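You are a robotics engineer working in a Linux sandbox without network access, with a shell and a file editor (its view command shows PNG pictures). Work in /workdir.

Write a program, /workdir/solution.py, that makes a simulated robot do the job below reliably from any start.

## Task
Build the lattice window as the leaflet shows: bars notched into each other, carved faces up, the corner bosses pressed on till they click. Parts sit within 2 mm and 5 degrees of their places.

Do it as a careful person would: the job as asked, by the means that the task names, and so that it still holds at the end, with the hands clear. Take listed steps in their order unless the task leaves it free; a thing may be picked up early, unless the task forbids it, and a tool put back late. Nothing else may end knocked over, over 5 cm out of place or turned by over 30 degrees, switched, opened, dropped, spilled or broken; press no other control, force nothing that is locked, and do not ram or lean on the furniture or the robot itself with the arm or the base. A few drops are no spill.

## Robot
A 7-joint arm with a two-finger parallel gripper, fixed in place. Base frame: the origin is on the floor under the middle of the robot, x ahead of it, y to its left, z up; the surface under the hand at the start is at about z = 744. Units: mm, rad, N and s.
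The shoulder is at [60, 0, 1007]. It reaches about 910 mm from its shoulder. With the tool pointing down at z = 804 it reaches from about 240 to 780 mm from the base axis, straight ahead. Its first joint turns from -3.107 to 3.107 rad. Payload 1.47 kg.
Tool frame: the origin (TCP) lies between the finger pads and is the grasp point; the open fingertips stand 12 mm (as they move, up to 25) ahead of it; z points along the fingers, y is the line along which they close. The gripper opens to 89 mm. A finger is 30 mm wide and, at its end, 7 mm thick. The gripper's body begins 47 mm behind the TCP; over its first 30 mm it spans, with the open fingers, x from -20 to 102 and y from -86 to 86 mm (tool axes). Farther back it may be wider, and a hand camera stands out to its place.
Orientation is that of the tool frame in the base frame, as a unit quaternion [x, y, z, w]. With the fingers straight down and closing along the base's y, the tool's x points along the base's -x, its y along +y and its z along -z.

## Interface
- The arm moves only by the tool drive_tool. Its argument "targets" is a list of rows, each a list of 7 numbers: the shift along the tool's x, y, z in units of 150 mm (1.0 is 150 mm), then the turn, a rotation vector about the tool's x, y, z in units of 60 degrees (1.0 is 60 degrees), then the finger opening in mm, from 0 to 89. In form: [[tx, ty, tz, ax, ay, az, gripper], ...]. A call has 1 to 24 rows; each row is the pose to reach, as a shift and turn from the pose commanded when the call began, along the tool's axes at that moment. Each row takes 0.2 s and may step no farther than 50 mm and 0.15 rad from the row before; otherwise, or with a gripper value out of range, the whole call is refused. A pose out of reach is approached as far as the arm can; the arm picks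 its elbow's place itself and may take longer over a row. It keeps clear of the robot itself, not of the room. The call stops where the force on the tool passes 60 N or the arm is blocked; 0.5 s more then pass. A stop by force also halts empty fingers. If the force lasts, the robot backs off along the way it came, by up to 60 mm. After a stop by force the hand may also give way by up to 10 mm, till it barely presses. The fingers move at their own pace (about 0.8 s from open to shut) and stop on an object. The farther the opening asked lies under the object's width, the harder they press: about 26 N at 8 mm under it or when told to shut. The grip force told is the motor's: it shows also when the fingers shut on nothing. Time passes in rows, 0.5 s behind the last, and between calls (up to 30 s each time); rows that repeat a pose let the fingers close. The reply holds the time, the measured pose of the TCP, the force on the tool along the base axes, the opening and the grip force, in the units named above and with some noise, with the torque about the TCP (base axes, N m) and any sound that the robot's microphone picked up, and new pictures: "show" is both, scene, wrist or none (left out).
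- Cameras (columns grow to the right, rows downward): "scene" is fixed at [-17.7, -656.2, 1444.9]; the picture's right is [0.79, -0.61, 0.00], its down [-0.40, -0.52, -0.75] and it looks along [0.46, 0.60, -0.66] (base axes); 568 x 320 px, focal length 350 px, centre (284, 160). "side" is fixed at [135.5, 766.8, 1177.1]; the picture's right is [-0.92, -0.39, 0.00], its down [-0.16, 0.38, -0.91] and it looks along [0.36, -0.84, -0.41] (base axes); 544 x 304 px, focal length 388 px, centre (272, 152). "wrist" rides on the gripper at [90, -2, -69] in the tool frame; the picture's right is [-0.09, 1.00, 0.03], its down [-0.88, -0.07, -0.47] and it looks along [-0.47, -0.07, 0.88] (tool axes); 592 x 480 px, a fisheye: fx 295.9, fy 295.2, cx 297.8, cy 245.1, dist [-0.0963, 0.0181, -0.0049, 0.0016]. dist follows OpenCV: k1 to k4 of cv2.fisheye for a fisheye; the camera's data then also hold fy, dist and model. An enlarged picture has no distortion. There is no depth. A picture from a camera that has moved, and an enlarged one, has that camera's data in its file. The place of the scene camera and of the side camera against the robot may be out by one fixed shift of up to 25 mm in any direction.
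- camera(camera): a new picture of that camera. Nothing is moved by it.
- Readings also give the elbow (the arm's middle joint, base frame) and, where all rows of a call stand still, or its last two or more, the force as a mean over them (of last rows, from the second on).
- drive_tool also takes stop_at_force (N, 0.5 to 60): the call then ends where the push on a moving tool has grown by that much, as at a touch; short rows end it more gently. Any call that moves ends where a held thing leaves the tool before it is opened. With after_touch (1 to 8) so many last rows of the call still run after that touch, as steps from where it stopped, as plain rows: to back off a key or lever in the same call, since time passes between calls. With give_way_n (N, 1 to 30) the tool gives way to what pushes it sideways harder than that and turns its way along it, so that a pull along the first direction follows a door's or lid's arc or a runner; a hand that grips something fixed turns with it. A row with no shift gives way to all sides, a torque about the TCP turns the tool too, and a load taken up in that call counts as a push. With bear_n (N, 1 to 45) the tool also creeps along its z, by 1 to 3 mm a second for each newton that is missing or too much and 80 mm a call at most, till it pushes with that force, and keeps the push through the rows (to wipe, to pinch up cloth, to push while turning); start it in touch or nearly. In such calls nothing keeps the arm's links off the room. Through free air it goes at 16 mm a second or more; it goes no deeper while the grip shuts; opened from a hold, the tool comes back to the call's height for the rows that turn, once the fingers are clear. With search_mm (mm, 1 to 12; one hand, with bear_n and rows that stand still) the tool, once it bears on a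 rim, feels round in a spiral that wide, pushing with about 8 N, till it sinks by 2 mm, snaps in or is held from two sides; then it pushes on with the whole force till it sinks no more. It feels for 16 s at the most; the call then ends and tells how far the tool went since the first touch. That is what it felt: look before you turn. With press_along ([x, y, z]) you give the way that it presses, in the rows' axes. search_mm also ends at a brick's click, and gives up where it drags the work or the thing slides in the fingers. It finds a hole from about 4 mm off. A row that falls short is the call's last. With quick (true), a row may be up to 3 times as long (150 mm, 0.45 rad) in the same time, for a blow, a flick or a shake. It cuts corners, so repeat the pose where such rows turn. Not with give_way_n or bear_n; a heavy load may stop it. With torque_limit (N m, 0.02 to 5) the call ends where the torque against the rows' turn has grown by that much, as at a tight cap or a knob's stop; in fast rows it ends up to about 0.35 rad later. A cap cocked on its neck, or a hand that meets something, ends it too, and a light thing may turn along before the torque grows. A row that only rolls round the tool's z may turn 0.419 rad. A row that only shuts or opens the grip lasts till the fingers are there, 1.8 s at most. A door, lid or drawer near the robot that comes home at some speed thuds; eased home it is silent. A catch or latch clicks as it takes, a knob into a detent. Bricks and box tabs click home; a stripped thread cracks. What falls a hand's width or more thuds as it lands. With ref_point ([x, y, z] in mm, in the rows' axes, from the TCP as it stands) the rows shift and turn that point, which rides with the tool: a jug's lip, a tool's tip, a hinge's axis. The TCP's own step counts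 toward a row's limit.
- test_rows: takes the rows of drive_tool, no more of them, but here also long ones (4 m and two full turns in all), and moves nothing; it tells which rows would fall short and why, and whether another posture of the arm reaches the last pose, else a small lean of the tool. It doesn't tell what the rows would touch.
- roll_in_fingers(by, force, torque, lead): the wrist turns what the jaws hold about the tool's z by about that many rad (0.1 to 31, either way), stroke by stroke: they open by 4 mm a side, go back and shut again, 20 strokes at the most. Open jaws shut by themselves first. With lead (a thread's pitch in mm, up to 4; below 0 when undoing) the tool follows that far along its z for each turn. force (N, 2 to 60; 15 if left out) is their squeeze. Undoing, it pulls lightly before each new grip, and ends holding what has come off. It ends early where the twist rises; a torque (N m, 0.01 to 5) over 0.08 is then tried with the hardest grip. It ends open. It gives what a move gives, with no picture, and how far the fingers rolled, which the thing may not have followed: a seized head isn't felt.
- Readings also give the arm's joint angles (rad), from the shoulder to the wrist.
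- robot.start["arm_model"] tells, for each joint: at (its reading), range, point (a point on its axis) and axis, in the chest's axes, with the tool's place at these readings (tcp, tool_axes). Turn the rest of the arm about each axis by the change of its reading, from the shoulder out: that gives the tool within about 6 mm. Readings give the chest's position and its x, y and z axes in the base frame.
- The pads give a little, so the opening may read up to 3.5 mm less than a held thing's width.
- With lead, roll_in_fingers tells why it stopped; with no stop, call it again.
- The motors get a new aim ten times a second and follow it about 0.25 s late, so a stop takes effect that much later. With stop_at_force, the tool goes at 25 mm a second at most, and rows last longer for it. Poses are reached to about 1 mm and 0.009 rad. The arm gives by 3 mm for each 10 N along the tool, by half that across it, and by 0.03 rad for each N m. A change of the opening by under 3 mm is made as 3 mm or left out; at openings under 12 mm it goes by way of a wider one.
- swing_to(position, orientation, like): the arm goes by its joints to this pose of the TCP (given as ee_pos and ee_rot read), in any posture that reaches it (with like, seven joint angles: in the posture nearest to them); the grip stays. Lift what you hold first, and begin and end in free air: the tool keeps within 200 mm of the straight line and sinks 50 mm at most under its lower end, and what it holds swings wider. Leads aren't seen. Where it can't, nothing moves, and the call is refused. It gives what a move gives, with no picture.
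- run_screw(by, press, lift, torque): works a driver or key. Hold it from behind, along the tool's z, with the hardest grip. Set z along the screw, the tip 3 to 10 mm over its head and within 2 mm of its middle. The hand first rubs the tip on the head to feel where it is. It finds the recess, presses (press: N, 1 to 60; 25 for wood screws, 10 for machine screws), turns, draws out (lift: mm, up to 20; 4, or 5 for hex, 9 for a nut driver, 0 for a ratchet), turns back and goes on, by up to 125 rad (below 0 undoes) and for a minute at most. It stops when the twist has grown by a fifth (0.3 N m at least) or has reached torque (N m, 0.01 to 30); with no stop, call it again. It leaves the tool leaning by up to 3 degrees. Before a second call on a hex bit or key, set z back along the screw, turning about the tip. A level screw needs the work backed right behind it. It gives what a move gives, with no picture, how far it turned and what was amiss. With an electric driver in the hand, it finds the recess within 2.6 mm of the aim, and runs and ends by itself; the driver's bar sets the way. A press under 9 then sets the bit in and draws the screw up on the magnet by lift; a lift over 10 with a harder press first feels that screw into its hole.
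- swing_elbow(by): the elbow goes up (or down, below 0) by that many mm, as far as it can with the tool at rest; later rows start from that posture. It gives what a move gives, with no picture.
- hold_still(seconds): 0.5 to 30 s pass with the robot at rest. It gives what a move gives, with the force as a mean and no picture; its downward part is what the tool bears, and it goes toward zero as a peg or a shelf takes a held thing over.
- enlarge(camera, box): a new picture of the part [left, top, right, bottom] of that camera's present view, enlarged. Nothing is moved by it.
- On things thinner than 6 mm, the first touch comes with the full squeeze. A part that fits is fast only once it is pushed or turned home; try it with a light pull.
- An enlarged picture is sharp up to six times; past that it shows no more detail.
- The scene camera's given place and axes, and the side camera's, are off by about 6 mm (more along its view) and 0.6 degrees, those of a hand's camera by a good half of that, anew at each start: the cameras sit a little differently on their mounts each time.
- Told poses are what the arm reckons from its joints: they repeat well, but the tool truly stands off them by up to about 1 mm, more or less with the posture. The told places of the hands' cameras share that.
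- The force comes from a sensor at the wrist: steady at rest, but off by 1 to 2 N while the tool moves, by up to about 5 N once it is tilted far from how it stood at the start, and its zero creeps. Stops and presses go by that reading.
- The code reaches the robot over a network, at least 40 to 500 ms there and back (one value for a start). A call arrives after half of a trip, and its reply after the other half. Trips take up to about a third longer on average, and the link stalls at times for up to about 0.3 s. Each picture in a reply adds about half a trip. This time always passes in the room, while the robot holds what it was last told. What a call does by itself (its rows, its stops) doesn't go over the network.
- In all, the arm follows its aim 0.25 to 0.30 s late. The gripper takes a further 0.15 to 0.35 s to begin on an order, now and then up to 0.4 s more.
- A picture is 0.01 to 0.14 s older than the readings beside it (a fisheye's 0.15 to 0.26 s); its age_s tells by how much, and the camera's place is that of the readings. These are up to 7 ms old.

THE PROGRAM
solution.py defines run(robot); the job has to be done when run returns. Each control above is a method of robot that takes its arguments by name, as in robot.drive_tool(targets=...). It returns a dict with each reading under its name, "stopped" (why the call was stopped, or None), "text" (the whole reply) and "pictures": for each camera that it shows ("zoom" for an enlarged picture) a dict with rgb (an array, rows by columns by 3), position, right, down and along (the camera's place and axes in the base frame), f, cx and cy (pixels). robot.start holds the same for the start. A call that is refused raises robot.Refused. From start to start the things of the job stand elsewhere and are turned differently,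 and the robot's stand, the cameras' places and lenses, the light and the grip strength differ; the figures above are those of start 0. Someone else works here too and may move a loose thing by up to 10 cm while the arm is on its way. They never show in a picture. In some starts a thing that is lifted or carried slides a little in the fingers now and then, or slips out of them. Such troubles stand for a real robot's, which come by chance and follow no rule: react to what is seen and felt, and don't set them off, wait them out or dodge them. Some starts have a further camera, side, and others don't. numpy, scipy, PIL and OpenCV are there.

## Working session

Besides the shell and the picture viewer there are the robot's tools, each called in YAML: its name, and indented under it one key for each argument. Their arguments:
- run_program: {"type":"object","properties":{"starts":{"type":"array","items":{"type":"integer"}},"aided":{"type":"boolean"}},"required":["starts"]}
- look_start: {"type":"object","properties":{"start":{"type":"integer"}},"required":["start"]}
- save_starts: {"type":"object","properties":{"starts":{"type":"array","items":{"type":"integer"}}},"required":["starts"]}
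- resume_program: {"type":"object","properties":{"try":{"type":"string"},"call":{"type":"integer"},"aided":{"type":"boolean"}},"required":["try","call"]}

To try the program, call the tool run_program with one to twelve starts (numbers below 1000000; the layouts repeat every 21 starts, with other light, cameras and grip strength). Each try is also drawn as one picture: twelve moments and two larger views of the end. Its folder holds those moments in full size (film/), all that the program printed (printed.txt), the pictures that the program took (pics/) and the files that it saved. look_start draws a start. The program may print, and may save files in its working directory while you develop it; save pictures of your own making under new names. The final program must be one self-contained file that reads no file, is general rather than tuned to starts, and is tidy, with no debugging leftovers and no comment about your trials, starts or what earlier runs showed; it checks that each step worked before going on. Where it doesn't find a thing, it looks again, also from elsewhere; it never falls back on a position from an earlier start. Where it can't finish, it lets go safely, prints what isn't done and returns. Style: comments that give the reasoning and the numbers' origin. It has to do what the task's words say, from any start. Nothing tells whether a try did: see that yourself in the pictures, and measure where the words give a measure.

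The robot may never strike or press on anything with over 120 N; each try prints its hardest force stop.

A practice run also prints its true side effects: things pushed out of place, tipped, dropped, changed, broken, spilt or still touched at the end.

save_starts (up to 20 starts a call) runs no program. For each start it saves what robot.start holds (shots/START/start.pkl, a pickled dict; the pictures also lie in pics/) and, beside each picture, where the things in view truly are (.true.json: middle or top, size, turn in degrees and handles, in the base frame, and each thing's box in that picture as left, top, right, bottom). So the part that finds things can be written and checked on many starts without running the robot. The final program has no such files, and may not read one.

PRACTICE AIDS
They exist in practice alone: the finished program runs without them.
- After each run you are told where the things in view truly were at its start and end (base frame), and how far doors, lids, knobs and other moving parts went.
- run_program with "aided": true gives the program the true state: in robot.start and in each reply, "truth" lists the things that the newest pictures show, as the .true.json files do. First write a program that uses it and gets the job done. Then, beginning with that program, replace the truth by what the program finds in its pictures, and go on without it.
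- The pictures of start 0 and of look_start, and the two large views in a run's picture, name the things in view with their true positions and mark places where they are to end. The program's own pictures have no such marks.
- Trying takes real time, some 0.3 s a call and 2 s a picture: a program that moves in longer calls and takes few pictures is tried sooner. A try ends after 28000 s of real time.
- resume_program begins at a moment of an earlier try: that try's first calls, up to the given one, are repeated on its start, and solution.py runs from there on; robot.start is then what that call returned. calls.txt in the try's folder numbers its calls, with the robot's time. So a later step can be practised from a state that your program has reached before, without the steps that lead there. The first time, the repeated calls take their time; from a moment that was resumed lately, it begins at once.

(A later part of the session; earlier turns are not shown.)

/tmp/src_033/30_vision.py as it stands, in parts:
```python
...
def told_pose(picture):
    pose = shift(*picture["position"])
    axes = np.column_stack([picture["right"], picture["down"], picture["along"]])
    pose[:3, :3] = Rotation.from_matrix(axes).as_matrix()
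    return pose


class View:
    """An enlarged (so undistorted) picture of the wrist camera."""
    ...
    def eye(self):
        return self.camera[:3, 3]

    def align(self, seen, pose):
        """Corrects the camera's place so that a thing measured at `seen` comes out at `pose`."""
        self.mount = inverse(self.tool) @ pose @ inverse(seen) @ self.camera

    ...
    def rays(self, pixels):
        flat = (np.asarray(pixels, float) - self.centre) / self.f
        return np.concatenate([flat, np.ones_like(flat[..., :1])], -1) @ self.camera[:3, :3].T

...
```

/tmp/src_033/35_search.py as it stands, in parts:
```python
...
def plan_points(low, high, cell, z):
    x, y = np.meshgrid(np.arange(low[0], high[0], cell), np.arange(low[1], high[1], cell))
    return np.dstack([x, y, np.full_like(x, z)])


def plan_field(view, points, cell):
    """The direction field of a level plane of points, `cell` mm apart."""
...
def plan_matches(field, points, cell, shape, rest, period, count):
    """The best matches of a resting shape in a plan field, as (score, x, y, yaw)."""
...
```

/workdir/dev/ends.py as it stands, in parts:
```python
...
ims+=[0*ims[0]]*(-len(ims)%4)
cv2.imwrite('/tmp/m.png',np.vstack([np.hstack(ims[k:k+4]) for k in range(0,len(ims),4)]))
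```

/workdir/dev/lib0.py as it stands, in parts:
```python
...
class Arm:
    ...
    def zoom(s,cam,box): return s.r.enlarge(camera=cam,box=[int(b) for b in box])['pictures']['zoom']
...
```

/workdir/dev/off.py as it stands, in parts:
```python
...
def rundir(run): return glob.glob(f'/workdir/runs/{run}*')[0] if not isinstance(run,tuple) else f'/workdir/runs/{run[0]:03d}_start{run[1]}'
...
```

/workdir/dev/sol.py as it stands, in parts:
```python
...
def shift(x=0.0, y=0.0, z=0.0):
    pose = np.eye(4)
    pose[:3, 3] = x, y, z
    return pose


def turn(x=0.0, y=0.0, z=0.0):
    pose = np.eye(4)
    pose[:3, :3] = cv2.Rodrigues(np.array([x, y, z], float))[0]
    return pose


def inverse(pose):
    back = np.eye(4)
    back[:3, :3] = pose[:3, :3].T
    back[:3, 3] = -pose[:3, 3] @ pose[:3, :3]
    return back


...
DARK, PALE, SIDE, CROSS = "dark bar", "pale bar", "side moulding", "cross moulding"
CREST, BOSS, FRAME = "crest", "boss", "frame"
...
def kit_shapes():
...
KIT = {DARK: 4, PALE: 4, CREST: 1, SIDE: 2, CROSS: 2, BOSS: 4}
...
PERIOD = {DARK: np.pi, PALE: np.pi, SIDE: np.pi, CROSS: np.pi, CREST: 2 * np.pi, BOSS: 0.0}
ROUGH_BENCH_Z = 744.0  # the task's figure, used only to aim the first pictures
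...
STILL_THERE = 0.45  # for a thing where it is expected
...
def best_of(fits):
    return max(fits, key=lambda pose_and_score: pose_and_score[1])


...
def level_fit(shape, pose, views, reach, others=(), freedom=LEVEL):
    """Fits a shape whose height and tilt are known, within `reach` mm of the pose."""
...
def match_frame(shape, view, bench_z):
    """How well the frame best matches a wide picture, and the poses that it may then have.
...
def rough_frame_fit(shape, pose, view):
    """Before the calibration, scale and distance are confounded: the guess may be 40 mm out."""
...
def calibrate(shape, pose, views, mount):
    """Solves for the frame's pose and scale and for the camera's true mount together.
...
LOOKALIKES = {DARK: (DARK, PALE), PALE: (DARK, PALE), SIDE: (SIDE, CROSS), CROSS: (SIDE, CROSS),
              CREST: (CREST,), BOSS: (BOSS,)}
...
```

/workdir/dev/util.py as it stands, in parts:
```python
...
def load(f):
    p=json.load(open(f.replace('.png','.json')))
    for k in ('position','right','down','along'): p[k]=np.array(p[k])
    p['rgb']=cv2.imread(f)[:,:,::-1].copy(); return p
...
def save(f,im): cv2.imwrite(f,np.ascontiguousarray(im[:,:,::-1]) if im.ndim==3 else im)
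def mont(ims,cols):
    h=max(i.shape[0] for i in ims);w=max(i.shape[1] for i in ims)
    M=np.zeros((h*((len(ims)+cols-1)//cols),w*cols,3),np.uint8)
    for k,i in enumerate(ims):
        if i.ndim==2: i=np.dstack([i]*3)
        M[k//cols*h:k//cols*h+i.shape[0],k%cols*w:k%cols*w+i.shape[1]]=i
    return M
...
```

```bash
cd /workdir; cat runs/033_start76/printed.txt; cd dev; python3 - <<'E'
import json,glob,numpy as np
fs=sorted(glob.glob('../runs/033_start76/pics/*zoom.json'),key=lambda f:int(f.split('/')[-1].split('_')[0]))
calls={int(l.split()[0]):float(l.split()[1]) for l in open('../runs/033_start76/calls.txt')}
last=None;k=0
ts=sorted(calls.items())
print(len(calls))
out=[]
for f in fs:
    j=json.load(open(f)); p=np.array(j['position'])
    n=int(f.split('/')[-1].split('_')[0])
    if last is not None and np.linalg.norm(p-last)<3: out[-1][-1]+=1; continue
    last=p; out.append([n,calls.get(n),p.round().tolist(),1])
for o in out:
    if o[2][2]>940 and o[0]>300: print(*o)
E
```

```text
crest: it is no longer where it lay
The lattice window is built.
1054
329 525.8 [641.0, 159.0, 990.0] 1
361 565.9 [481.0, 316.0, 991.0] 1
395 609.5 [520.0, -441.0, 991.0] 1
429 650.9 [580.0, 344.0, 991.0] 1
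494 774.5 [617.0, -61.0, 1175.0] 1
498 782.7 [666.0, -349.0, 1122.0] 9
511 801.9 [572.0, -456.0, 974.0] 6
547 845.6 [655.0, -82.0, 945.0] 1
551 850.9 [347.0, -396.0, 1002.0] 1
583 894.8 [521.0, -146.0, 944.0] 1
590 903.0 [764.0, 228.0, 1002.0] 1
622 1010.4 [541.0, 41.0, 943.0] 1
626 1022.3 [428.0, -393.0, 1002.0] 1
660 1161.0 [420.0, -58.0, 943.0] 1
664 1188.1 [595.0, 12.0, 1124.0] 4
670 1237.7 [535.0, -246.0, 1124.0] 6
679 1276.9 [523.0, 267.0, 1123.0] 3
685 1279.0 [403.0, 282.0, 974.0] 2
689 1287.5 [785.0, 12.0, 1128.0] 4
695 1317.0 [737.0, -141.0, 981.0] 2
699 1330.5 [723.0, -299.0, 1128.0] 7
709 1396.0 [708.0, -271.0, 972.0] 3
714 1411.8 [360.0, -444.0, 1123.0] 4
721 1446.7 [712.0, 321.0, 1128.0] 3
726 1458.1 [338.0, 456.0, 1123.0] 6
735 1505.5 [413.0, 372.0, 974.0] 8
746 1547.6 [560.0, -532.0, 1126.0] 7
757 1552.9 [542.0, 548.0, 1128.0] 5
764 1560.6 [511.0, -95.0, 1123.0] 5
772 1570.7 [385.0, 169.0, 976.0] 1
776 1573.5 [409.0, -299.0, 1123.0] 7
785 1592.0 [500.0, 132.0, 1123.0] 3
791 1601.2 [381.0, 325.0, 980.0] 2
795 1604.9 [700.0, -95.0, 1124.0] 7
804 1619.3 [854.0, 256.0, 975.0] 6
824 1654.2 [811.0, 180.0, 992.0] 1
857 1697.0 [655.0, 277.0, 1002.0] 1
894 1742.5 [609.0, -78.0, 943.0] 1
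926 1781.4 [600.0, -140.0, 959.0] 1
969 1834.7 [411.0, -121.0, 960.0] 1
1035 1917.7 [618.0, 17.0, 959.0] 1
1105 None [431.0, 37.0, 959.0] 1
```

```bash
cd /workdir/dev; cat off.py | head -60; cat fake.py; python3 - <<'E'
from off import *
import json,glob
fs=sorted(glob.glob('../runs/033_start76/pics/*zoom.json'),key=lambda f:int(f.split('/')[-1].split('_')[0]))
P=np.array([896,214,748.])
ims=[]
for f in fs:
    j=json.load(open(f)); p=np.array(j['position']); n=int(f.split('/')[-1].split('_')[0])
    d=P-p; z=d@j['along']; u=j['f']*(d@j['right'])/z+j['cx']; v=j['f']*(d@j['down'])/z+j['cy']
    if z>0 and 0<u<592 and 0<v<592 and n>44 and n<830:
        im=cv2.imread(f.replace('.json','.png'))[:,:,::-1].copy(); cv2.circle(im,(int(u),int(v)),6,(0,255,0),1); cv2.putText(im,str(n),(5,30),0,1,(255,255,0),2)
        ims.append(cv2.resize(im,(440,440))); print(n,p.round(),round(j['f']))
save('/tmp/m.png',mont(ims[:12],4))
E
```

```text
import os; os.environ['OMP_NUM_THREADS']=os.environ['OPENBLAS_NUM_THREADS']='1'
import sys,pickle,glob,json,time
from util import save,mont,loadall,load
from sol import *
np.set_printoptions(precision=2,suppress=True,linewidth=200)
def truth(s):
    th={}
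    for f in glob.glob(f'/workdir/shots/{s}/pics/*.true.json'):
        for t in json.load(open(f))['things']: th[(t['name'],tuple(t['centre']))]=t
    return list(th.values())
def run_views(run):
    st=pickle.load(open(f"/workdir/shots/{run.split('start')[1]}/start.pkl",'rb')); T=shift(*st['ee_pos']); T[:3,:3]=Rotation.from_quat(st['ee_rot']).as_matrix()
    M=inverse(T)@told_pose(st['pictures']['wrist'])
    return [View(v,told_pose(v)@inverse(M),M,89) for v in loadall(run)]
def mosaic(views,z,low=(150,-750),high=(1050,700),cell=1.):
    P=plan_points(low,high,cell,z); im=np.zeros(P.shape,np.uint8); best=np.zeros(P.shape[:2])
    for v in views:
        u=v.project(P); st=unit(v.eye-P)[...,2]*(sample(v.free(),u)>.99); b=st>best; im[b]=sample(v.rgb,u)[b]; best[b]=st[b]
    return im
def overlay(v,items,k=1.):
    im=cv2.resize(v.rgb,None,fx=k,fy=k,interpolation=cv2.INTER_CUBIC)
    for i,(S,p) in enumerate(items):
        e=visible_edges(S,p,v,items[:i]+items[i+1:]); u=(v.project(carry(p,e[:,:3]*S.scale))+.5)*k
        im[u[:,1].astype(int),u[:,0].astype(int)]=(0,255,255) if i else (0,255,0)
    return im
_S=kit_shapes(); _K={len(s.edges):k for k,s in _S.items()}
class Rec:
    def __init__(s,d):
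        s.__dict__.update(d); s.d=d
        for x in _S.values(): x.scale=d['scale']
        s.views=[View(dict(rgb=cv2.imdecode(np.frombuffer(v['png'],np.uint8),1),f=v['f'],cx=v['centre'][0]+.5,cy=v['centre'][1]+.5),v['tool'],v['mount'],v['opening']) for v in d['views']]
        s.pieces=[Piece(k,_S[k],p) for k,p in d['pieces']]; s.piece=s.pieces[0]
        s.blockers=[(_S[_K[min(_K,key=lambda m:abs(m-n))]],p) for n,p in d['blockers']]
def rundir(run): return glob.glob(f'/workdir/runs/{run}*')[0] if not isinstance(run,tuple) else f'/workdir/runs/{run[0]:03d}_start{run[1]}'
def recs(run,want=None):
    f=open(rundir(run)+'/rec.pkl','rb'); n=0
    while True:
        try: d=pickle.load(f)
        except EOFError: return
        n+=1; d['n']=n
        if want is None or want(d): yield Rec(d)
from off import *
NAMES={'dark lattice bar':DARK,'pale lattice bar':PALE,'side moulding':SIDE,'cross moulding':CROSS,'peacock crest':CREST,'corner boss':BOSS}
class FakeRobot:
    def __init__(s,n): s.start=pickle.load(open(f'/workdir/shots/{n}/start.pkl','rb'))
    def camera(s,camera): return s.start
    def test_rows(s,targets): return {'text':''}
class NoRoom:
    def crowding(s,t,o,l=None): return np.zeros(len(t))
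    def room(s,p): return np.full(p.shape[:-1],500.)
    def from_edge(s,p): return p[...,0]-280
def fake(n):
    b=Builder(FakeRobot(n)); sc=b.scene; th=truth(n)
    scale=max(max(t['size']) for t in th if 'moulding' in t['name'])/200
    for S in sc.shapes.values(): S.scale=scale
    sc.bench_z=np.mean([t['centre'][2]-8*scale for t in th if 'bar' in t['name']]); sc.surroundings=NoRoom()
    sc.frame=Piece(FRAME,sc.shapes[FRAME],shift(250,0,sc.bench_z-100))
    sc.loose=[Piece(NAMES[t['name']],sc.shapes[NAMES[t['name']]],shift(*t['centre'][:2],sc.bench_z)@turn(z=np.radians(t['yaw']))) for t in th if t['name'] in NAMES]
    return b
137 [ 704.  296. 1186.] 446
142 [ 704.  296. 1186.] 772
143 [ 704.  296. 1186.] 768
145 [ 704.  296. 1186.] 767
147 [ 704.  296. 1186.] 758
160 [ 769.    1. 1186.] 438
795 [ 700.  -95. 1124.] 525
800 [ 700.  -95. 1124.] 1027
801 [ 700.  -95. 1124.] 884
804 [854. 256. 975.] 486
805 [854. 256. 975.] 497
824 [811. 180. 992.] 488
828 [813. 179. 905.] 419
```

View /tmp/m.png

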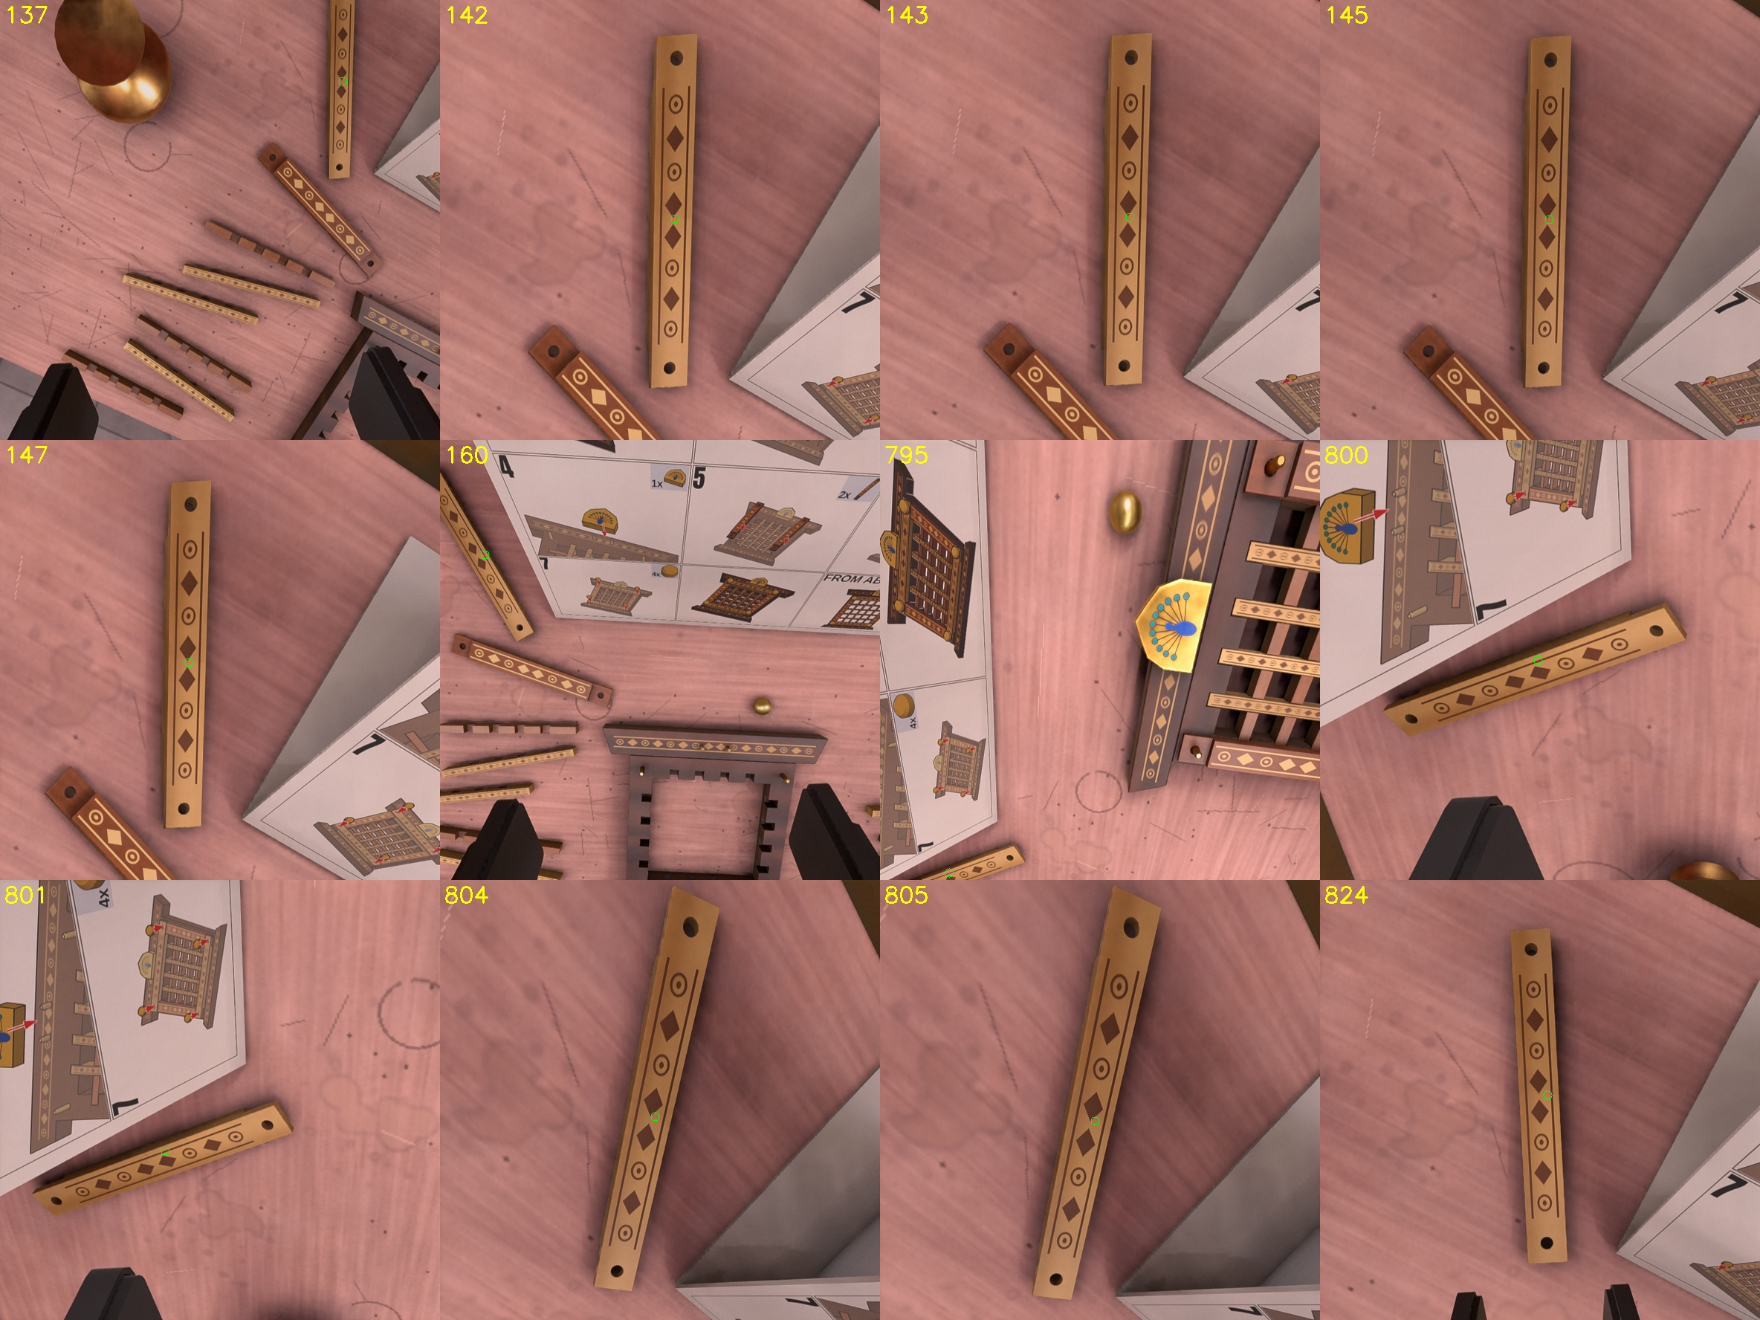

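```bash
cd /workdir; cat src/35_search.py; sed -n 1,400p src/30_vision.py | grep -n "^def \|^[A-Z_, ]* = "; cat > dev/replay.py <<'E'
# rebuild calibration of any run (also a final-build one) from its pictures
from off import *
def pics(run,n):
    d=rundir((run,n)); return {int(f.split('/')[-1].split('_')[0]):f for f in glob.glob(d+'/pics/*zoom.png')},d
def calib(run,n):
    f=f'/tmp/cal{run}_{n}.pkl'
    if os.path.exists(f): return pickle.load(open(f,'rb'))
    P,d=pics(run,n); w=load(d+'/pics/000_wrist.png')
    # tool at start: fingers down; only the mount's rotation and rough place matter here
    cam=told_pose(w); T=np.eye(4); T[:3,:3]=Rotation.from_quat([0,1,0,0]).as_matrix(); T[:3,3]=cam[:3,3]-T[:3,:3]@(90,0,-66)
    M=inverse(T)@cam; S=kit_shapes(); shape=S[FRAME]; ns=sorted(P)
    V=lambda k:(lambda p:View(p,told_pose(p)@inverse(M),M,89))(load(P[k]))
    view=V(ns[0]); ms=[]
    for sc in np.arange(0.86,1.15,.033):
        shape.scale=sc; ms.append((*match_frame(shape,view,ROUGH_BENCH_Z),sc))
    _,g,shape.scale=max(ms,key=lambda m:m[0]); pose,_=best_of(rough_frame_fit(shape,x,view) for x in g)
    views=[]
    for k in ns[1:9]:
        v=V(k); seen,s=rough_frame_fit(shape,pose,v)
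        if s>STILL_THERE: v.align(seen,pose); views.append(v)
    pose,mount=calibrate(shape,pose,views,M)
    r=dict(pose=pose,mount=mount,M=M,scale=shape.scale); pickle.dump(r,open(f,'wb')); return r
def views(run,n):
    c=calib(run,n); P,d=pics(run,n); S=kit_shapes()
    for s in S.values(): s.scale=c['scale']
    return c,S,lambda k:(lambda p:View(p,told_pose(p)@inverse(c['M']),c['mount'],89))(load(P[k]))
E
cd dev; python3 - <<'E'
from replay import *
c,S,V=views(33,76); print(c['pose'][:3,3],c['scale']); z=c['pose'][2,3]
view=V(137)
cell, middle = 1.7, view.rays(np.array(view.rgb.shape[:2]) / 2)
middle = view.eye + middle * (z - view.eye[2]) / middle[2]
points = plan_points(middle - 290, middle + 290, cell, z + 13)
field=plan_field(view, points, cell)
ims=[]
for kind in (SIDE,CROSS,DARK,PALE):
  for match,x,y,yaw in plan_matches(field, points, cell, S[kind], np.eye(4),PERIOD[kind], 2 * KIT[kind] + 3):
    if np.hypot(x-896,y-214)<80:
        g=shift(x,y,z)@turn(z=yaw)
        for k2 in LOOKALIKES[kind]:
            p,s=level_fit(S[k2],g,[V(142)],11,[])
            print(kind,round(match,2),round(x),round(y),round(yaw,2),'->',k2,p[:3,3],round(s,2))
E
```

```text
# ----------------------------------------------------------------------------
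# Finding shapes: edge directions are compared, since the wood of the bench
# may have the very colour of a part
# ----------------------------------------------------------------------------

def direction_field(slope_u, slope_v, floor):
    """Per pixel: the edge's direction without its sign (2 values) and with it (2 values)."""
    uu, vv, uv = (slope_u ** 2).sum(2), (slope_v ** 2).sum(2), (slope_u * slope_v).sum(2)
    energy = uu + vv + floor ** 2
    root = np.sqrt(3 * energy)
    return np.dstack([(uu - vv) / energy, 2 * uv / energy,
                      slope_u.sum(2) / root, slope_v.sum(2) / root])


def telling(edges):
    """How much each edge point counts in a search: lengthwise edges tell little."""
    return edges[:, 15] * np.where(lengthwise(edges), 0.4, 1)


def direction_weights(across, sign, length):
    """What direction_field should hold at edge points, scaled so that a full match sums to 1."""
    u, v = across.T
    plain = sign == 0
    return np.column_stack([plain * (u * u - v * v), plain * 2 * u * v, sign * u, sign * v]) \
        * (length / length.sum())[:, None]


def steps_grid(*spans):
    """All nudges whose six numbers run over (reach, step); None holds one at zero."""
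    axes = [[0.0] if span is None else np.arange(-span[0], span[0] + span[1] / 2, span[1])
            for span in spans]
    return np.array(list(itertools.product(*axes)))


def best_nudges(shape, pose, view, steps, slack, others=(), count=4):
    """The few distinct nudged poses that match best; `slack` (mm) is the grid's fineness."""
    edges = visible_edges(shape, pose, view, others)
    if len(edges) < 6:
        return [pose]
    edges = edges[::len(edges) // 400 + 1]
    _, _, _, across, sign = drawn(edges, shape.scale, pose, view)
    weights = direction_weights(across, sign, telling(edges))
    field = direction_field(view.slope_u, view.slope_v, 1.5 * view.grain + 0.02 * view.light)
    field = cv2.GaussianBlur(field * view.free()[..., None], (0, 0),
                             0.4 * slack * view.f / np.linalg.norm(pose[:3, 3] - view.eye))
    scores = []
    for some in np.array_split(steps, len(steps) // 500 + 1):
        turns = Rotation.from_rotvec(some[:, 3:]).as_matrix()
        points = edges[:, :3] * shape.scale @ turns.transpose(0, 2, 1) + some[:, None, :3]
        scores.append((sample(field, view.project(carry(pose, points))) * weights).sum((1, 2)))
    scores, best = np.concatenate(scores), []
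    levers = np.r_[1, 1, 1, [shape.size.max() / 2] * 3]
    for _ in range(count):
        step = steps[scores.argmax()]
        best.append(nudged(pose, step))
        scores[np.abs((steps - step) * levers).max(1) < 1.6 * slack] = -1
    return best


def plan_points(low, high, cell, z):
    x, y = np.meshgrid(np.arange(low[0], high[0], cell), np.arange(low[1], high[1], cell))
    return np.dstack([x, y, np.full_like(x, z)])


def plan_field(view, points, cell):
    """The direction field of a level plane of points, `cell` mm apart."""
    pixels = view.project(points)
    shrink = cell * view.f / (view.eye[2] - points[0, 0, 2])
    plan = sample(cv2.GaussianBlur(view.rgb.astype(np.float32), (0, 0), 0.45 * shrink), pixels)
    shown = cv2.erode(sample(view.free(), pixels), np.ones((5, 5))) > 0.99
    slopes = [cv2.Scharr(plan, -1, k, 1 - k, scale=1 / 32) for k in (1, 0)]
    return direction_field(*slopes, 2 * view.grain + 0.03 * plan.mean(2)) * shown[..., None]


def rub_out(field, points, cell, view, things):
    """Takes the edges of known things out of a plan field, but not edges that cross them."""
    def cells(spots):
        spots = view.eye + (spots - view.eye) * (points[0, 0, 2] - view.eye[2]) \
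            / (spots[:, 2:] - view.eye[2])
        return (spots - points[0, 0])[:, :2] / cell

    for shape, pose in things:
        edges = visible_edges(shape, pose, view, things)
        spots = carry(pose, edges[:, :3] * shape.scale)
        u, v = unit(cells(spots + edges[:, 3:6] @ pose[:3, :3].T) - cells(spots)).T
        for step in itertools.product((-1, 0, 1), repeat=2):
            x, y = np.clip(np.rint(cells(spots) + step), 0, np.array(field.shape[1::-1]) - 1).T
            at = y.astype(int), x.astype(int)
            alike = field[at][:, 0] * (v * v - u * u) - field[at][:, 1] * 2 * u * v
            field[at] *= (alike < 0.85 * np.linalg.norm(field[at][:, :2], axis=1))[:, None]


def plan_outline(shape, rest, cell):
    """The uppermost edges from straight above: places, normals, signs of slope, lengths."""
    edges = shape.edges[shape.edges[:, 17] > 3 * cell]
    points = carry(rest, edges[:, :3] * shape.scale)
    along, bright = edges[:, 3:6] @ rest[:3, :3].T, edges[:, 12:15] @ rest[:3, :3].T
    facing = np.column_stack([edges[:, k:k + 3] @ rest[2, :3] for k in (6, 9)])
    flat = edges[:, 16] != ROUNDED
    keep = (facing.max(1) > 0.01) & (np.abs(along[:, 2]) < 0.5) & (flat | (facing.min(1) <= 0.01))
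    if (keep & flat).any():
        keep &= flat & (points[:, 2] > points[flat, 2].max() - 7 * shape.scale)
    across = unit(along[keep, 1::-1] * (1, -1))
    sign = np.sign((bright[keep, :2] * across).sum(1).round(6))
    return points[keep, :2], across, sign, telling(edges[keep])


def plan_matches(field, points, cell, shape, rest, period, count):
    """The best matches of a resting shape in a plan field, as (score, x, y, yaw)."""
    places, across, sign, length = plan_outline(shape, rest, cell)
    radius = np.linalg.norm(places, axis=1).max()
    half = int(radius / cell) + 4
    padded = cv2.copyMakeBorder(cv2.GaussianBlur(field, (0, 0), 0.5), half, half, half, half,
                                cv2.BORDER_CONSTANT)
    scores = np.full(field.shape[:2], -1, np.float32)
    yaws = np.zeros_like(scores)
    for yaw in np.linspace(0, period, int(period * radius / (2 * cell)) + 1, endpoint=False):
        spin = turn(z=yaw)[:2, :2].T
        cells = np.rint(places @ spin / cell).astype(int) + half
        template = np.zeros((2 * half + 1, 2 * half + 1, 4), np.float32)
        np.add.at(template, (cells[:, 1], cells[:, 0]),
                  direction_weights(across @ spin, sign, length))
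        score = cv2.matchTemplate(padded, template, cv2.TM_CCORR)
        yaws[score > scores] = yaw
        scores = np.maximum(scores, score)
    matches, size = [], np.ptp(places, axis=0)
    for _ in range(count):
        at = np.unravel_index(scores.argmax(), scores.shape)
        matches.append((float(scores[at]), *points[at][:2], float(yaws[at])))
        local = np.abs((points[..., :2] - points[at][:2]) @ turn(z=yaws[at])[:2, :2])
        scores[(local < 0.55 * size).all(2)] = -1
    return matches
7:def sample(image, pixels):
12:def told_pose(picture):
75:def visible_edges(shape, pose, view, others=()):
95:def lengthwise(edges):
99:def drawn(edges, scale, pose, view):
109:def match_edges(edges, scale, pose, view, reach):
140:def edge_equations(edges, scale, pose, view, reach):
149:def robust_step(rates, miss, weight, spread, prior, drift):
159:def finest_reach(pose, view):
164:def agreement(shape, pose, views, others=()):
186:def fit(shape, pose, views, freedom, reach=3.0, others=()):
[515.16 -52.34 741.19] 1.0722840845902966
side moulding 0.33 872 201 0.47 -> side moulding [897.88 212.76 741.19] 0.19
side moulding 0.33 872 201 0.47 -> cross moulding [896.08 216.1  741.2 ] 0.95
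cross moulding 0.69 896 216 0.44 -> side moulding [897.88 212.76 741.19] 0.19
cross moulding 0.69 896 216 0.44 -> cross moulding [896.08 216.1  741.2 ] 0.95
dark bar 0.25 880 209 0.43 -> dark bar [881.38 213.24 741.2 ] 0.31
dark bar 0.25 880 209 0.43 -> pale bar [879.2  218.17 741.19] 0.18
pale bar 0.66 877 226 0.4 -> dark bar [902.85 229.08 741.19] 0.24
pale bar 0.66 877 226 0.4 -> pale bar [899.21 227.44 741.19] 0.17
pale bar 0.57 874 231 0.47 -> dark bar [877.66 221.3  741.19] 0.17
pale bar 0.57 874 231 0.47 -> pale bar [906.24 237.8  741.19] 0.12
```

```bash
cd /workdir; cat src/55_room.py; sed -n 1,74p src/30_vision.py; cat dev/ed.py dev/dry.py; cat src/00_head.py
```

```text
# ----------------------------------------------------------------------------
# The room to move in
# ----------------------------------------------------------------------------

MAP_LOW, MAP_HIGH = np.array([100.0, -900.0]), np.array([1150.0, 900.0])  # covers the arm's reach
LEAFLET_LEAN = 0.5  # rad; its board measures about 420 by 310 mm and stands on a 200 mm foot


def look_up(grid, cell, points):
    index = np.moveaxis((points[..., :2] - MAP_LOW) / cell, -1, 0)[::-1]
    return ndimage.map_coordinates(grid, index, order=1, mode="nearest")


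def signed_distance(inside, cell):
    """How far each cell of a grid is from a region (below 0: within it)."""
    if not inside.any():
        return np.full(inside.shape, 1e4)
    cells = ndimage.distance_transform_edt(~inside) - ndimage.distance_transform_edt(inside)
    return (cells - 0.5 * np.sign(cells)) * cell


def bench_mask(view, bench_z, spots):
    """The pixels that have the bench's colour.

    That colour is first taken as the commonest one at the spots, and then
    followed outward as glare and shade change it bit by bit.
    """
    pixels = view.project(np.column_stack([spots, np.full(len(spots), bench_z)]))[None]
    shown = sample(view.free(), pixels)[0] > 0.99
    if not shown.any():
        return 0 * view.free()
    small = cv2.resize(view.rgb, None, fx=0.25, fy=0.25, interpolation=cv2.INTER_AREA)
    tone = np.log(cv2.medianBlur(small, 3) + np.float32(8))
    tone = np.dstack([tone[..., 0] - tone[..., 1], tone[..., 1] - tone[..., 2], tone.mean(2)])
    usual = np.zeros_like(tone) + np.median(sample(tone, pixels / 4)[0][shown], axis=0)
    for _ in range(12):
        spread = np.abs(usual) * (0.12, 0.2, 0) + (0.045, 0.04, 0.35)  # the wood's own figure
        mask = np.float32((np.abs(tone - usual) < spread).all(2))
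        sure = cv2.erode(mask, np.ones((5, 5)))[..., None]
        sums = cv2.GaussianBlur(np.dstack([tone * sure, sure]), (0, 0), 7)
        usual = (sums[..., :3] + 0.01 * usual) / (sums[..., 3:] + 0.01)
    return cv2.resize(mask, view.rgb.shape[1::-1]) * view.free()


def find_leaflet(frame, views):
    """The leaflet on its stand, if it is found in the stretch behind the lintel, else None."""
    back, top = 310 * np.sin(LEAFLET_LEAN), 310 * np.cos(LEAFLET_LEAN)
    board = Shape([Solid([(rectangle(-210, 210, 0, 1), 0),
                          (rectangle(-210, 210, back, back + 1), top)], ROUNDED)])
    guess, fits = frame.pose @ shift(y=265), []
    views = sorted(views, key=lambda view: -len(visible_edges(board, guess, view)))
    views = [view.coarse() for view in views[:3]]  # its printed border would pass for its outline
    for board.scale in np.arange(0.85, 1.2, 0.02):
        steps = steps_grid((128, 8), (80, 8), None, None, None, (0.3, 0.03))
        fits.append((*best_fit(board, guess, views, steps, 8, LEVEL), board.scale))
    pose, score, scale = best_of(fits)
    print("leaflet", offset(frame.pose, pose)[[0, 1, 5]], round(420 * scale), round(score, 2))  # DBG
    stand = Solid([(rectangle(-210, 210, 0, 200), 0), (rectangle(-210, 210, back, 200), top)])
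    return Piece("leaflet", Shape([stand], scale=scale), pose) if score > CONVINCING else None


def hand_balls(opening):
    """Balls (x, y, z, radius) round the fingers, their links, the gripper, camera and wrist."""
    half = opening / 2
    return ([(0, side * y, z, radius) for side in (-1, 1)
             for y, z, radius in ((half + 5, 5, 20), (half + 15, -35, 25), (22, -85, 40))]
            + [(90, 0, -80, 28), (0, 0, -150, 50), (0, 0, -240, 60)])


class Surroundings:
    """Where the bench ends, and where tall things (the leaflet, ornaments) may stand.

    A 10 mm cube of space is free if some view shows bare bench, or a flat
    piece of the kit, through it or through one beneath it.
    """

    CELL = 10.0

    def __init__(self, views, masks, pieces, leaflet, bench_z):
        self.origin = np.r_[MAP_LOW, bench_z]
        ground = plan_points(self.origin, MAP_HIGH, self.CELL, bench_z)
        cubes = np.concatenate([ground + (0, 0, self.CELL * k) for k in range(30)])
        free = np.zeros(cubes.shape[:2], bool)
        votes = np.zeros(ground.shape[:2])
        for view, mask in zip(views, masks):
            mask = cv2.morphologyEx(mask, cv2.MORPH_OPEN, np.ones((7, 7)))
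            for piece in pieces:
                outline = np.clip(view.project(around(piece.corners, 12)), -2e4, 2e4)
                cv2.fillConvexPoly(mask, cv2.convexHull(outline.astype(np.int32)), 1)
            free |= sample(mask * view.free(), view.project(cubes)) > 0.5
            votes += sample((2 * mask - 1) * view.free(), view.project(ground))
        top = cv2.morphologyEx(np.uint8(votes > 0), cv2.MORPH_OPEN, np.ones((5, 5)))
        labels = cv2.connectedComponents(top)[1]
        largest = labels == np.bincount(labels[labels > 0], minlength=1).argmax()
        top = cv2.fillConvexPoly(0 * top, cv2.convexHull(cv2.findNonZero(np.uint8(largest))), 1)
        inland = signed_distance(top == 0, self.CELL)
        taken = np.cumprod(~free.reshape(30, *top.shape), axis=0) > 0
        taken &= taken[4] & (inland > 20)  # what is lower than 40 mm is a stain or a shadow
        taken &= np.linalg.norm(ground[..., :2], axis=2) > 450  # nearer in is the robot's stand
        gap = leaflet.gap(cubes).reshape(taken.shape) if leaflet else np.full(taken.shape, 1e4)
        taken &= gap[0] > 65  # the leaflet's fitted shape stands in for its colour and shadow
        # Brass mirrors the bench at its rim and a jug's belly overhangs, so the rest is let out.
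        taken = ndimage.maximum_filter(taken, (5, 3, 3))
        self.distance = np.minimum(signed_distance(taken, self.CELL), gap)
        # A floor of the bench's colour could pass for it, so only the kit's own stretch is trusted.
        outline = (np.vstack([piece.corners for piece in pieces])[:, :2] - MAP_LOW) / self.CELL
        used = cv2.fillConvexPoly(0 * top, cv2.convexHull(np.rint(outline).astype(np.int32)), 1)
        self.inland = np.minimum(inland, 75 - signed_distance(used > 0, self.CELL))

    def room(self, points):
        """How far each point is from the nearest tall thing."""
        index = np.moveaxis((points - self.origin) / self.CELL, -1, 0)[::-1]
        over = np.maximum(index[0] + 1 - len(self.distance), 0) * self.CELL
        return ndimage.map_coordinates(self.distance, index, order=1, mode="nearest") + over

    def from_edge(self, points):
        """How far each point lies in from the bench's edge."""
        return look_up(self.inland, self.CELL, points)

    def crowding(self, tools, opening, load=None):
        """How near hand and load come to tall things at each pose: 0 from 35 mm, 1 at 5 mm."""
        balls = hand_balls(opening)
        if load:
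            length, width, _ = load.shape.size
            balls += [(*load.middle + along * (length - width) * load.pose[:3, 0], width / 2 + 3)
                      for along in np.linspace(-0.5, 0.5, 5)]
        balls = np.array(balls)
        gaps = self.room(carry_each(tools, balls[:, :3])) - balls[:, 3]
        return (np.maximum((35 - gaps) / 30, 0) ** 4).sum(1)


class Ground:
    """A plan of the frame and the pieces: how high they reach and how far off they are."""

    CELL = 5.0

    def __init__(self, things, bench_z):
        tops = np.zeros(plan_points(MAP_LOW, MAP_HIGH, self.CELL, 0).shape[:2], np.float32)
        bodies = [carry(thing.pose, solid.corners * thing.shape.scale)
                  for thing in things for solid in thing.shape.solids]
        for corners in sorted(bodies, key=lambda corners: corners[:, 2].max()):
            outline = np.rint((corners[:, :2] - MAP_LOW) / self.CELL).astype(np.int32)
            cv2.fillConvexPoly(tops, cv2.convexHull(outline), float(corners[:, 2].max() - bench_z))
        self.gaps = ndimage.distance_transform_edt(tops == 0) * self.CELL
        self.tops = cv2.dilate(tops, np.ones((5, 5))) + bench_z

    def spacing(self, points):
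        return look_up(self.gaps, self.CELL, points)

    def headroom(self, points):
        """How far the points, at the least, are over what lies within 10 mm of them."""
        return (points[:, 2] - look_up(self.tops, self.CELL, points)).min()


# ----------------------------------------------------------------------------
# Pictures, and fitting a shape to the edges in them
# ----------------------------------------------------------------------------

def sample(image, pixels):
    pixels = np.asarray(pixels, np.float32)
    return cv2.remap(image, pixels[..., 0], pixels[..., 1], cv2.INTER_LINEAR)


def told_pose(picture):
    pose = shift(*picture["position"])
    axes = np.column_stack([picture["right"], picture["down"], picture["along"]])
    pose[:3, :3] = Rotation.from_matrix(axes).as_matrix()
    return pose


class View:
    """An enlarged (so undistorted) picture of the wrist camera."""

    def __init__(self, picture, tool, mount, opening):
        self.rgb = np.asarray(picture["rgb"], np.uint8)
        self.f = picture["f"]
        self.centre = np.array([picture["cx"], picture["cy"]]) - 0.5  # to pixel indices
        self.tool, self.mount = tool, mount
        self.opening, self.hand = opening, hand_shape(round(opening))
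        smooth = cv2.GaussianBlur(self.rgb.astype(np.float32), (0, 0), 0.8)
        self.light = cv2.blur(smooth.mean(2), (9, 9))
        self.slope_u = cv2.Scharr(smooth, -1, 1, 0, scale=1 / 32)
        self.slope_v = cv2.Scharr(smooth, -1, 0, 1, scale=1 / 32)
        self.grain = float(np.median(np.linalg.norm(self.slope_u[::3, ::3], axis=2)
                                     + np.linalg.norm(self.slope_v[::3, ::3], axis=2))) / 2

    @property
    def camera(self):
        return self.tool @ self.mount

    @property
    def eye(self):
        return self.camera[:3, 3]

    def align(self, seen, pose):
        """Corrects the camera's place so that a thing measured at `seen` comes out at `pose`."""
        self.mount = inverse(self.tool) @ pose @ inverse(seen) @ self.camera

    def coarse(self):
        """The same view at a third of the size, and rid of thin lines."""
        rgb = cv2.resize(cv2.medianBlur(self.rgb, 9), None, fx=1 / 3, fy=1 / 3,
                         interpolation=cv2.INTER_AREA)
        cx, cy = (self.centre + 0.5) / 3
        return View(dict(rgb=rgb, f=self.f / 3, cx=cx, cy=cy), self.tool, self.mount, self.opening)

    def project(self, points):
        local = carry(inverse(self.camera), points)
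        return self.centre + self.f * local[..., :2] / np.maximum(local[..., 2:], 1e-3)

    def rays(self, pixels):
        flat = (np.asarray(pixels, float) - self.centre) / self.f
        return np.concatenate([flat, np.ones_like(flat[..., :1])], -1) @ self.camera[:3, :3].T

    def holds(self, pixels, margin=3):
        last = np.array(self.rgb.shape[1::-1]) - 1
        return ((pixels > margin) & (pixels < last - margin)).all(-1)

    def free(self):
        """A mask of the pixels that the hand doesn't cover."""
        mask = np.ones(self.rgb.shape[:2], np.float32)
        for solid in self.hand.solids:
            outline = np.clip(self.project(carry(self.tool, solid.corners)), -2e4, 2e4)
            cv2.fillConvexPoly(mask, cv2.convexHull(outline.astype(np.int32)), 0)
        return mask


import glob
def sub(p,a,b,n=1):
    p=glob.glob(f'/workdir/src/{p}*')[0]; s=open(p).read(); assert s.count(a)==n,(p,a,s.count(a)); open(p,'w').write(s.replace(a,b))
def cut(p,a,z,b):
    "replace from a up to (not including) z"
    p=glob.glob(f'/workdir/src/{p}*')[0]; s=open(p).read(); assert s.count(a)==1,(p,a,s.count(a)); i=s.index(a); j=s.index(z,i+len(a)); open(p,'w').write(s[:i]+b+s[j:])
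from real import *
import sol,io,contextlib
def dry(b,tag):
    sc,arm,pl=b.scene,b.arm,b.planner; rows=[0]; worst=[0]; out=[]
    def drive(poses,**k):
        P=[arm.aim]+list(poses)
        for a,c in zip(P,P[1:]):
            o=offset(a,c); assert np.linalg.norm(o[:3])<49 and np.linalg.norm(o[3:])<.148,o
        c=sc.surroundings.crowding(np.array(P),arm.opening,sc.load); worst[0]=max(worst[0],c.max())
        if os.environ.get('V') and c.max()>.55:
            k=c.argmax(); B=np.array(hand_balls(arm.opening))
            print(tag,sc.load and sc.load.kind,c.round(1),P[k][:3,3],arm.polar(P[k])[3:],(sc.surroundings.room(carry(P[k],B[:,:3]))-B[:,3]).round(),file=sys.stderr)
        rows[0]+=len(poses); arm.aim=arm.pose=poses[-1]; arm.joints=np.r_[0,0,0,0,0,0,-arm.polar(arm.pose)[3]]; arm.opening=arm.grip
    arm.drive=drive; arm.aim=arm.pose=arm.from_polar([(650,-.85,sc.bench_z+350,0,-.3,-.26)])[0]; arm.joints*=0
    t0=time.time()
    while b.open_seats():
        seats=[s for s in b.open_seats() if s.kind==b.open_seats()[0].kind]
        if not [p for p in sc.loose if p.kind==seats[0].kind]: break
        for tr in range(4):
            p=b.choose(seats[0].kind); seat=min(seats,key=lambda s:s.miss(p,sc.frame)); worst[0]=0
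            g,rest=pl.for_seat(p,seat),None
            if g is None: g,rest=pl.for_bench(p)
            if g is None: out.append(f'NOGRASP {p.kind} {p.middle[:2].round()}'); sc.loose.remove(p); seat.piece=p; break
            tool=p.pose@inverse(g.held); arm.grip=g.opening; at=p.middle[:2].round()
            with contextlib.redirect_stdout(io.StringIO()):
                sc.go(sc.vantage(p.middle,tool,150+.5*p.shape.size[0])); sc.go(tool@shift(z=-35)); w0=worst[0]; arm.move(tool); arm.grip=arm.opening=b.width=g.width
                cg=pl.crowding(tool,g.opening); worst[0]=0
                sc.loose.remove(p); sc.load=Piece(p.kind,p.shape,g.held)
                if rest is None:
                    p.pose=pl.seating(seat,g.held,g.width)[1]; sc.go(shift(z=30)@p.pose@inverse(g.held)); sc.load=None; sc.built.append(p); seat.piece=p
                    for back,up in((5,45),(75,75)): sc.go(b.over_seat(p,seat)@shift(-back,0,-up))
                else:
                    arm.move(shift(z=25)@arm.aim); p.pose=pl.free_spot(rest,seat); sc.go(shift(z=22)@p.pose@inverse(g.held)); sc.load=None; sc.loose.append(p)
            if rest is not None or max(w0,cg,worst[0])>.3: out.append(f"{p.kind} {at} "+(f"{g.text.split(' cost')[0]} -> {p.middle[:2].round()} " if rest is not None else '')+f"[{w0:.1f} {cg:.1f} {worst[0]:.1f}]")
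            if seat.piece: break
        else: out.append('STUCK'); seat.piece=p; sc.loose.remove(p)
    print(tag,rows[0],f'{time.time()-t0:.0f}s',' | '.join(out).replace(' roll 0.00','').replace(' spare 12',''),flush=True)
if __name__=='__main__':
    for n in map(int,sys.argv[1:]):
        with contextlib.redirect_stdout(io.StringIO()): b=cached(n)
        dry(b,n)
"""Builds the lattice window from its kit, in the leaflet's order.

The seats have only about 0.5 mm of play, while the cameras' given places are
several millimetres out. So everything is measured with the wrist camera, by
fitting the parts' edges to enlarged pictures:

1. The frame is found and looked at from all round. That gives its place, the
   kit's scale and the camera's true mount; a touch gives the bench's height.
2. The bench is surveyed for the loose pieces and for what the arm must avoid.
3. Each piece is looked at again, gripped, measured in the fingers, lined up
   with the frame and lowered by feel. A piece that lies far off, hemmed in or
   on the wrong face is first laid down better.
4. Each seated piece is measured, and each boss pressed till it clicks. After a
   slip or a miss, the piece is looked for and taken anew.

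Units are mm, rad and N.
"""
```

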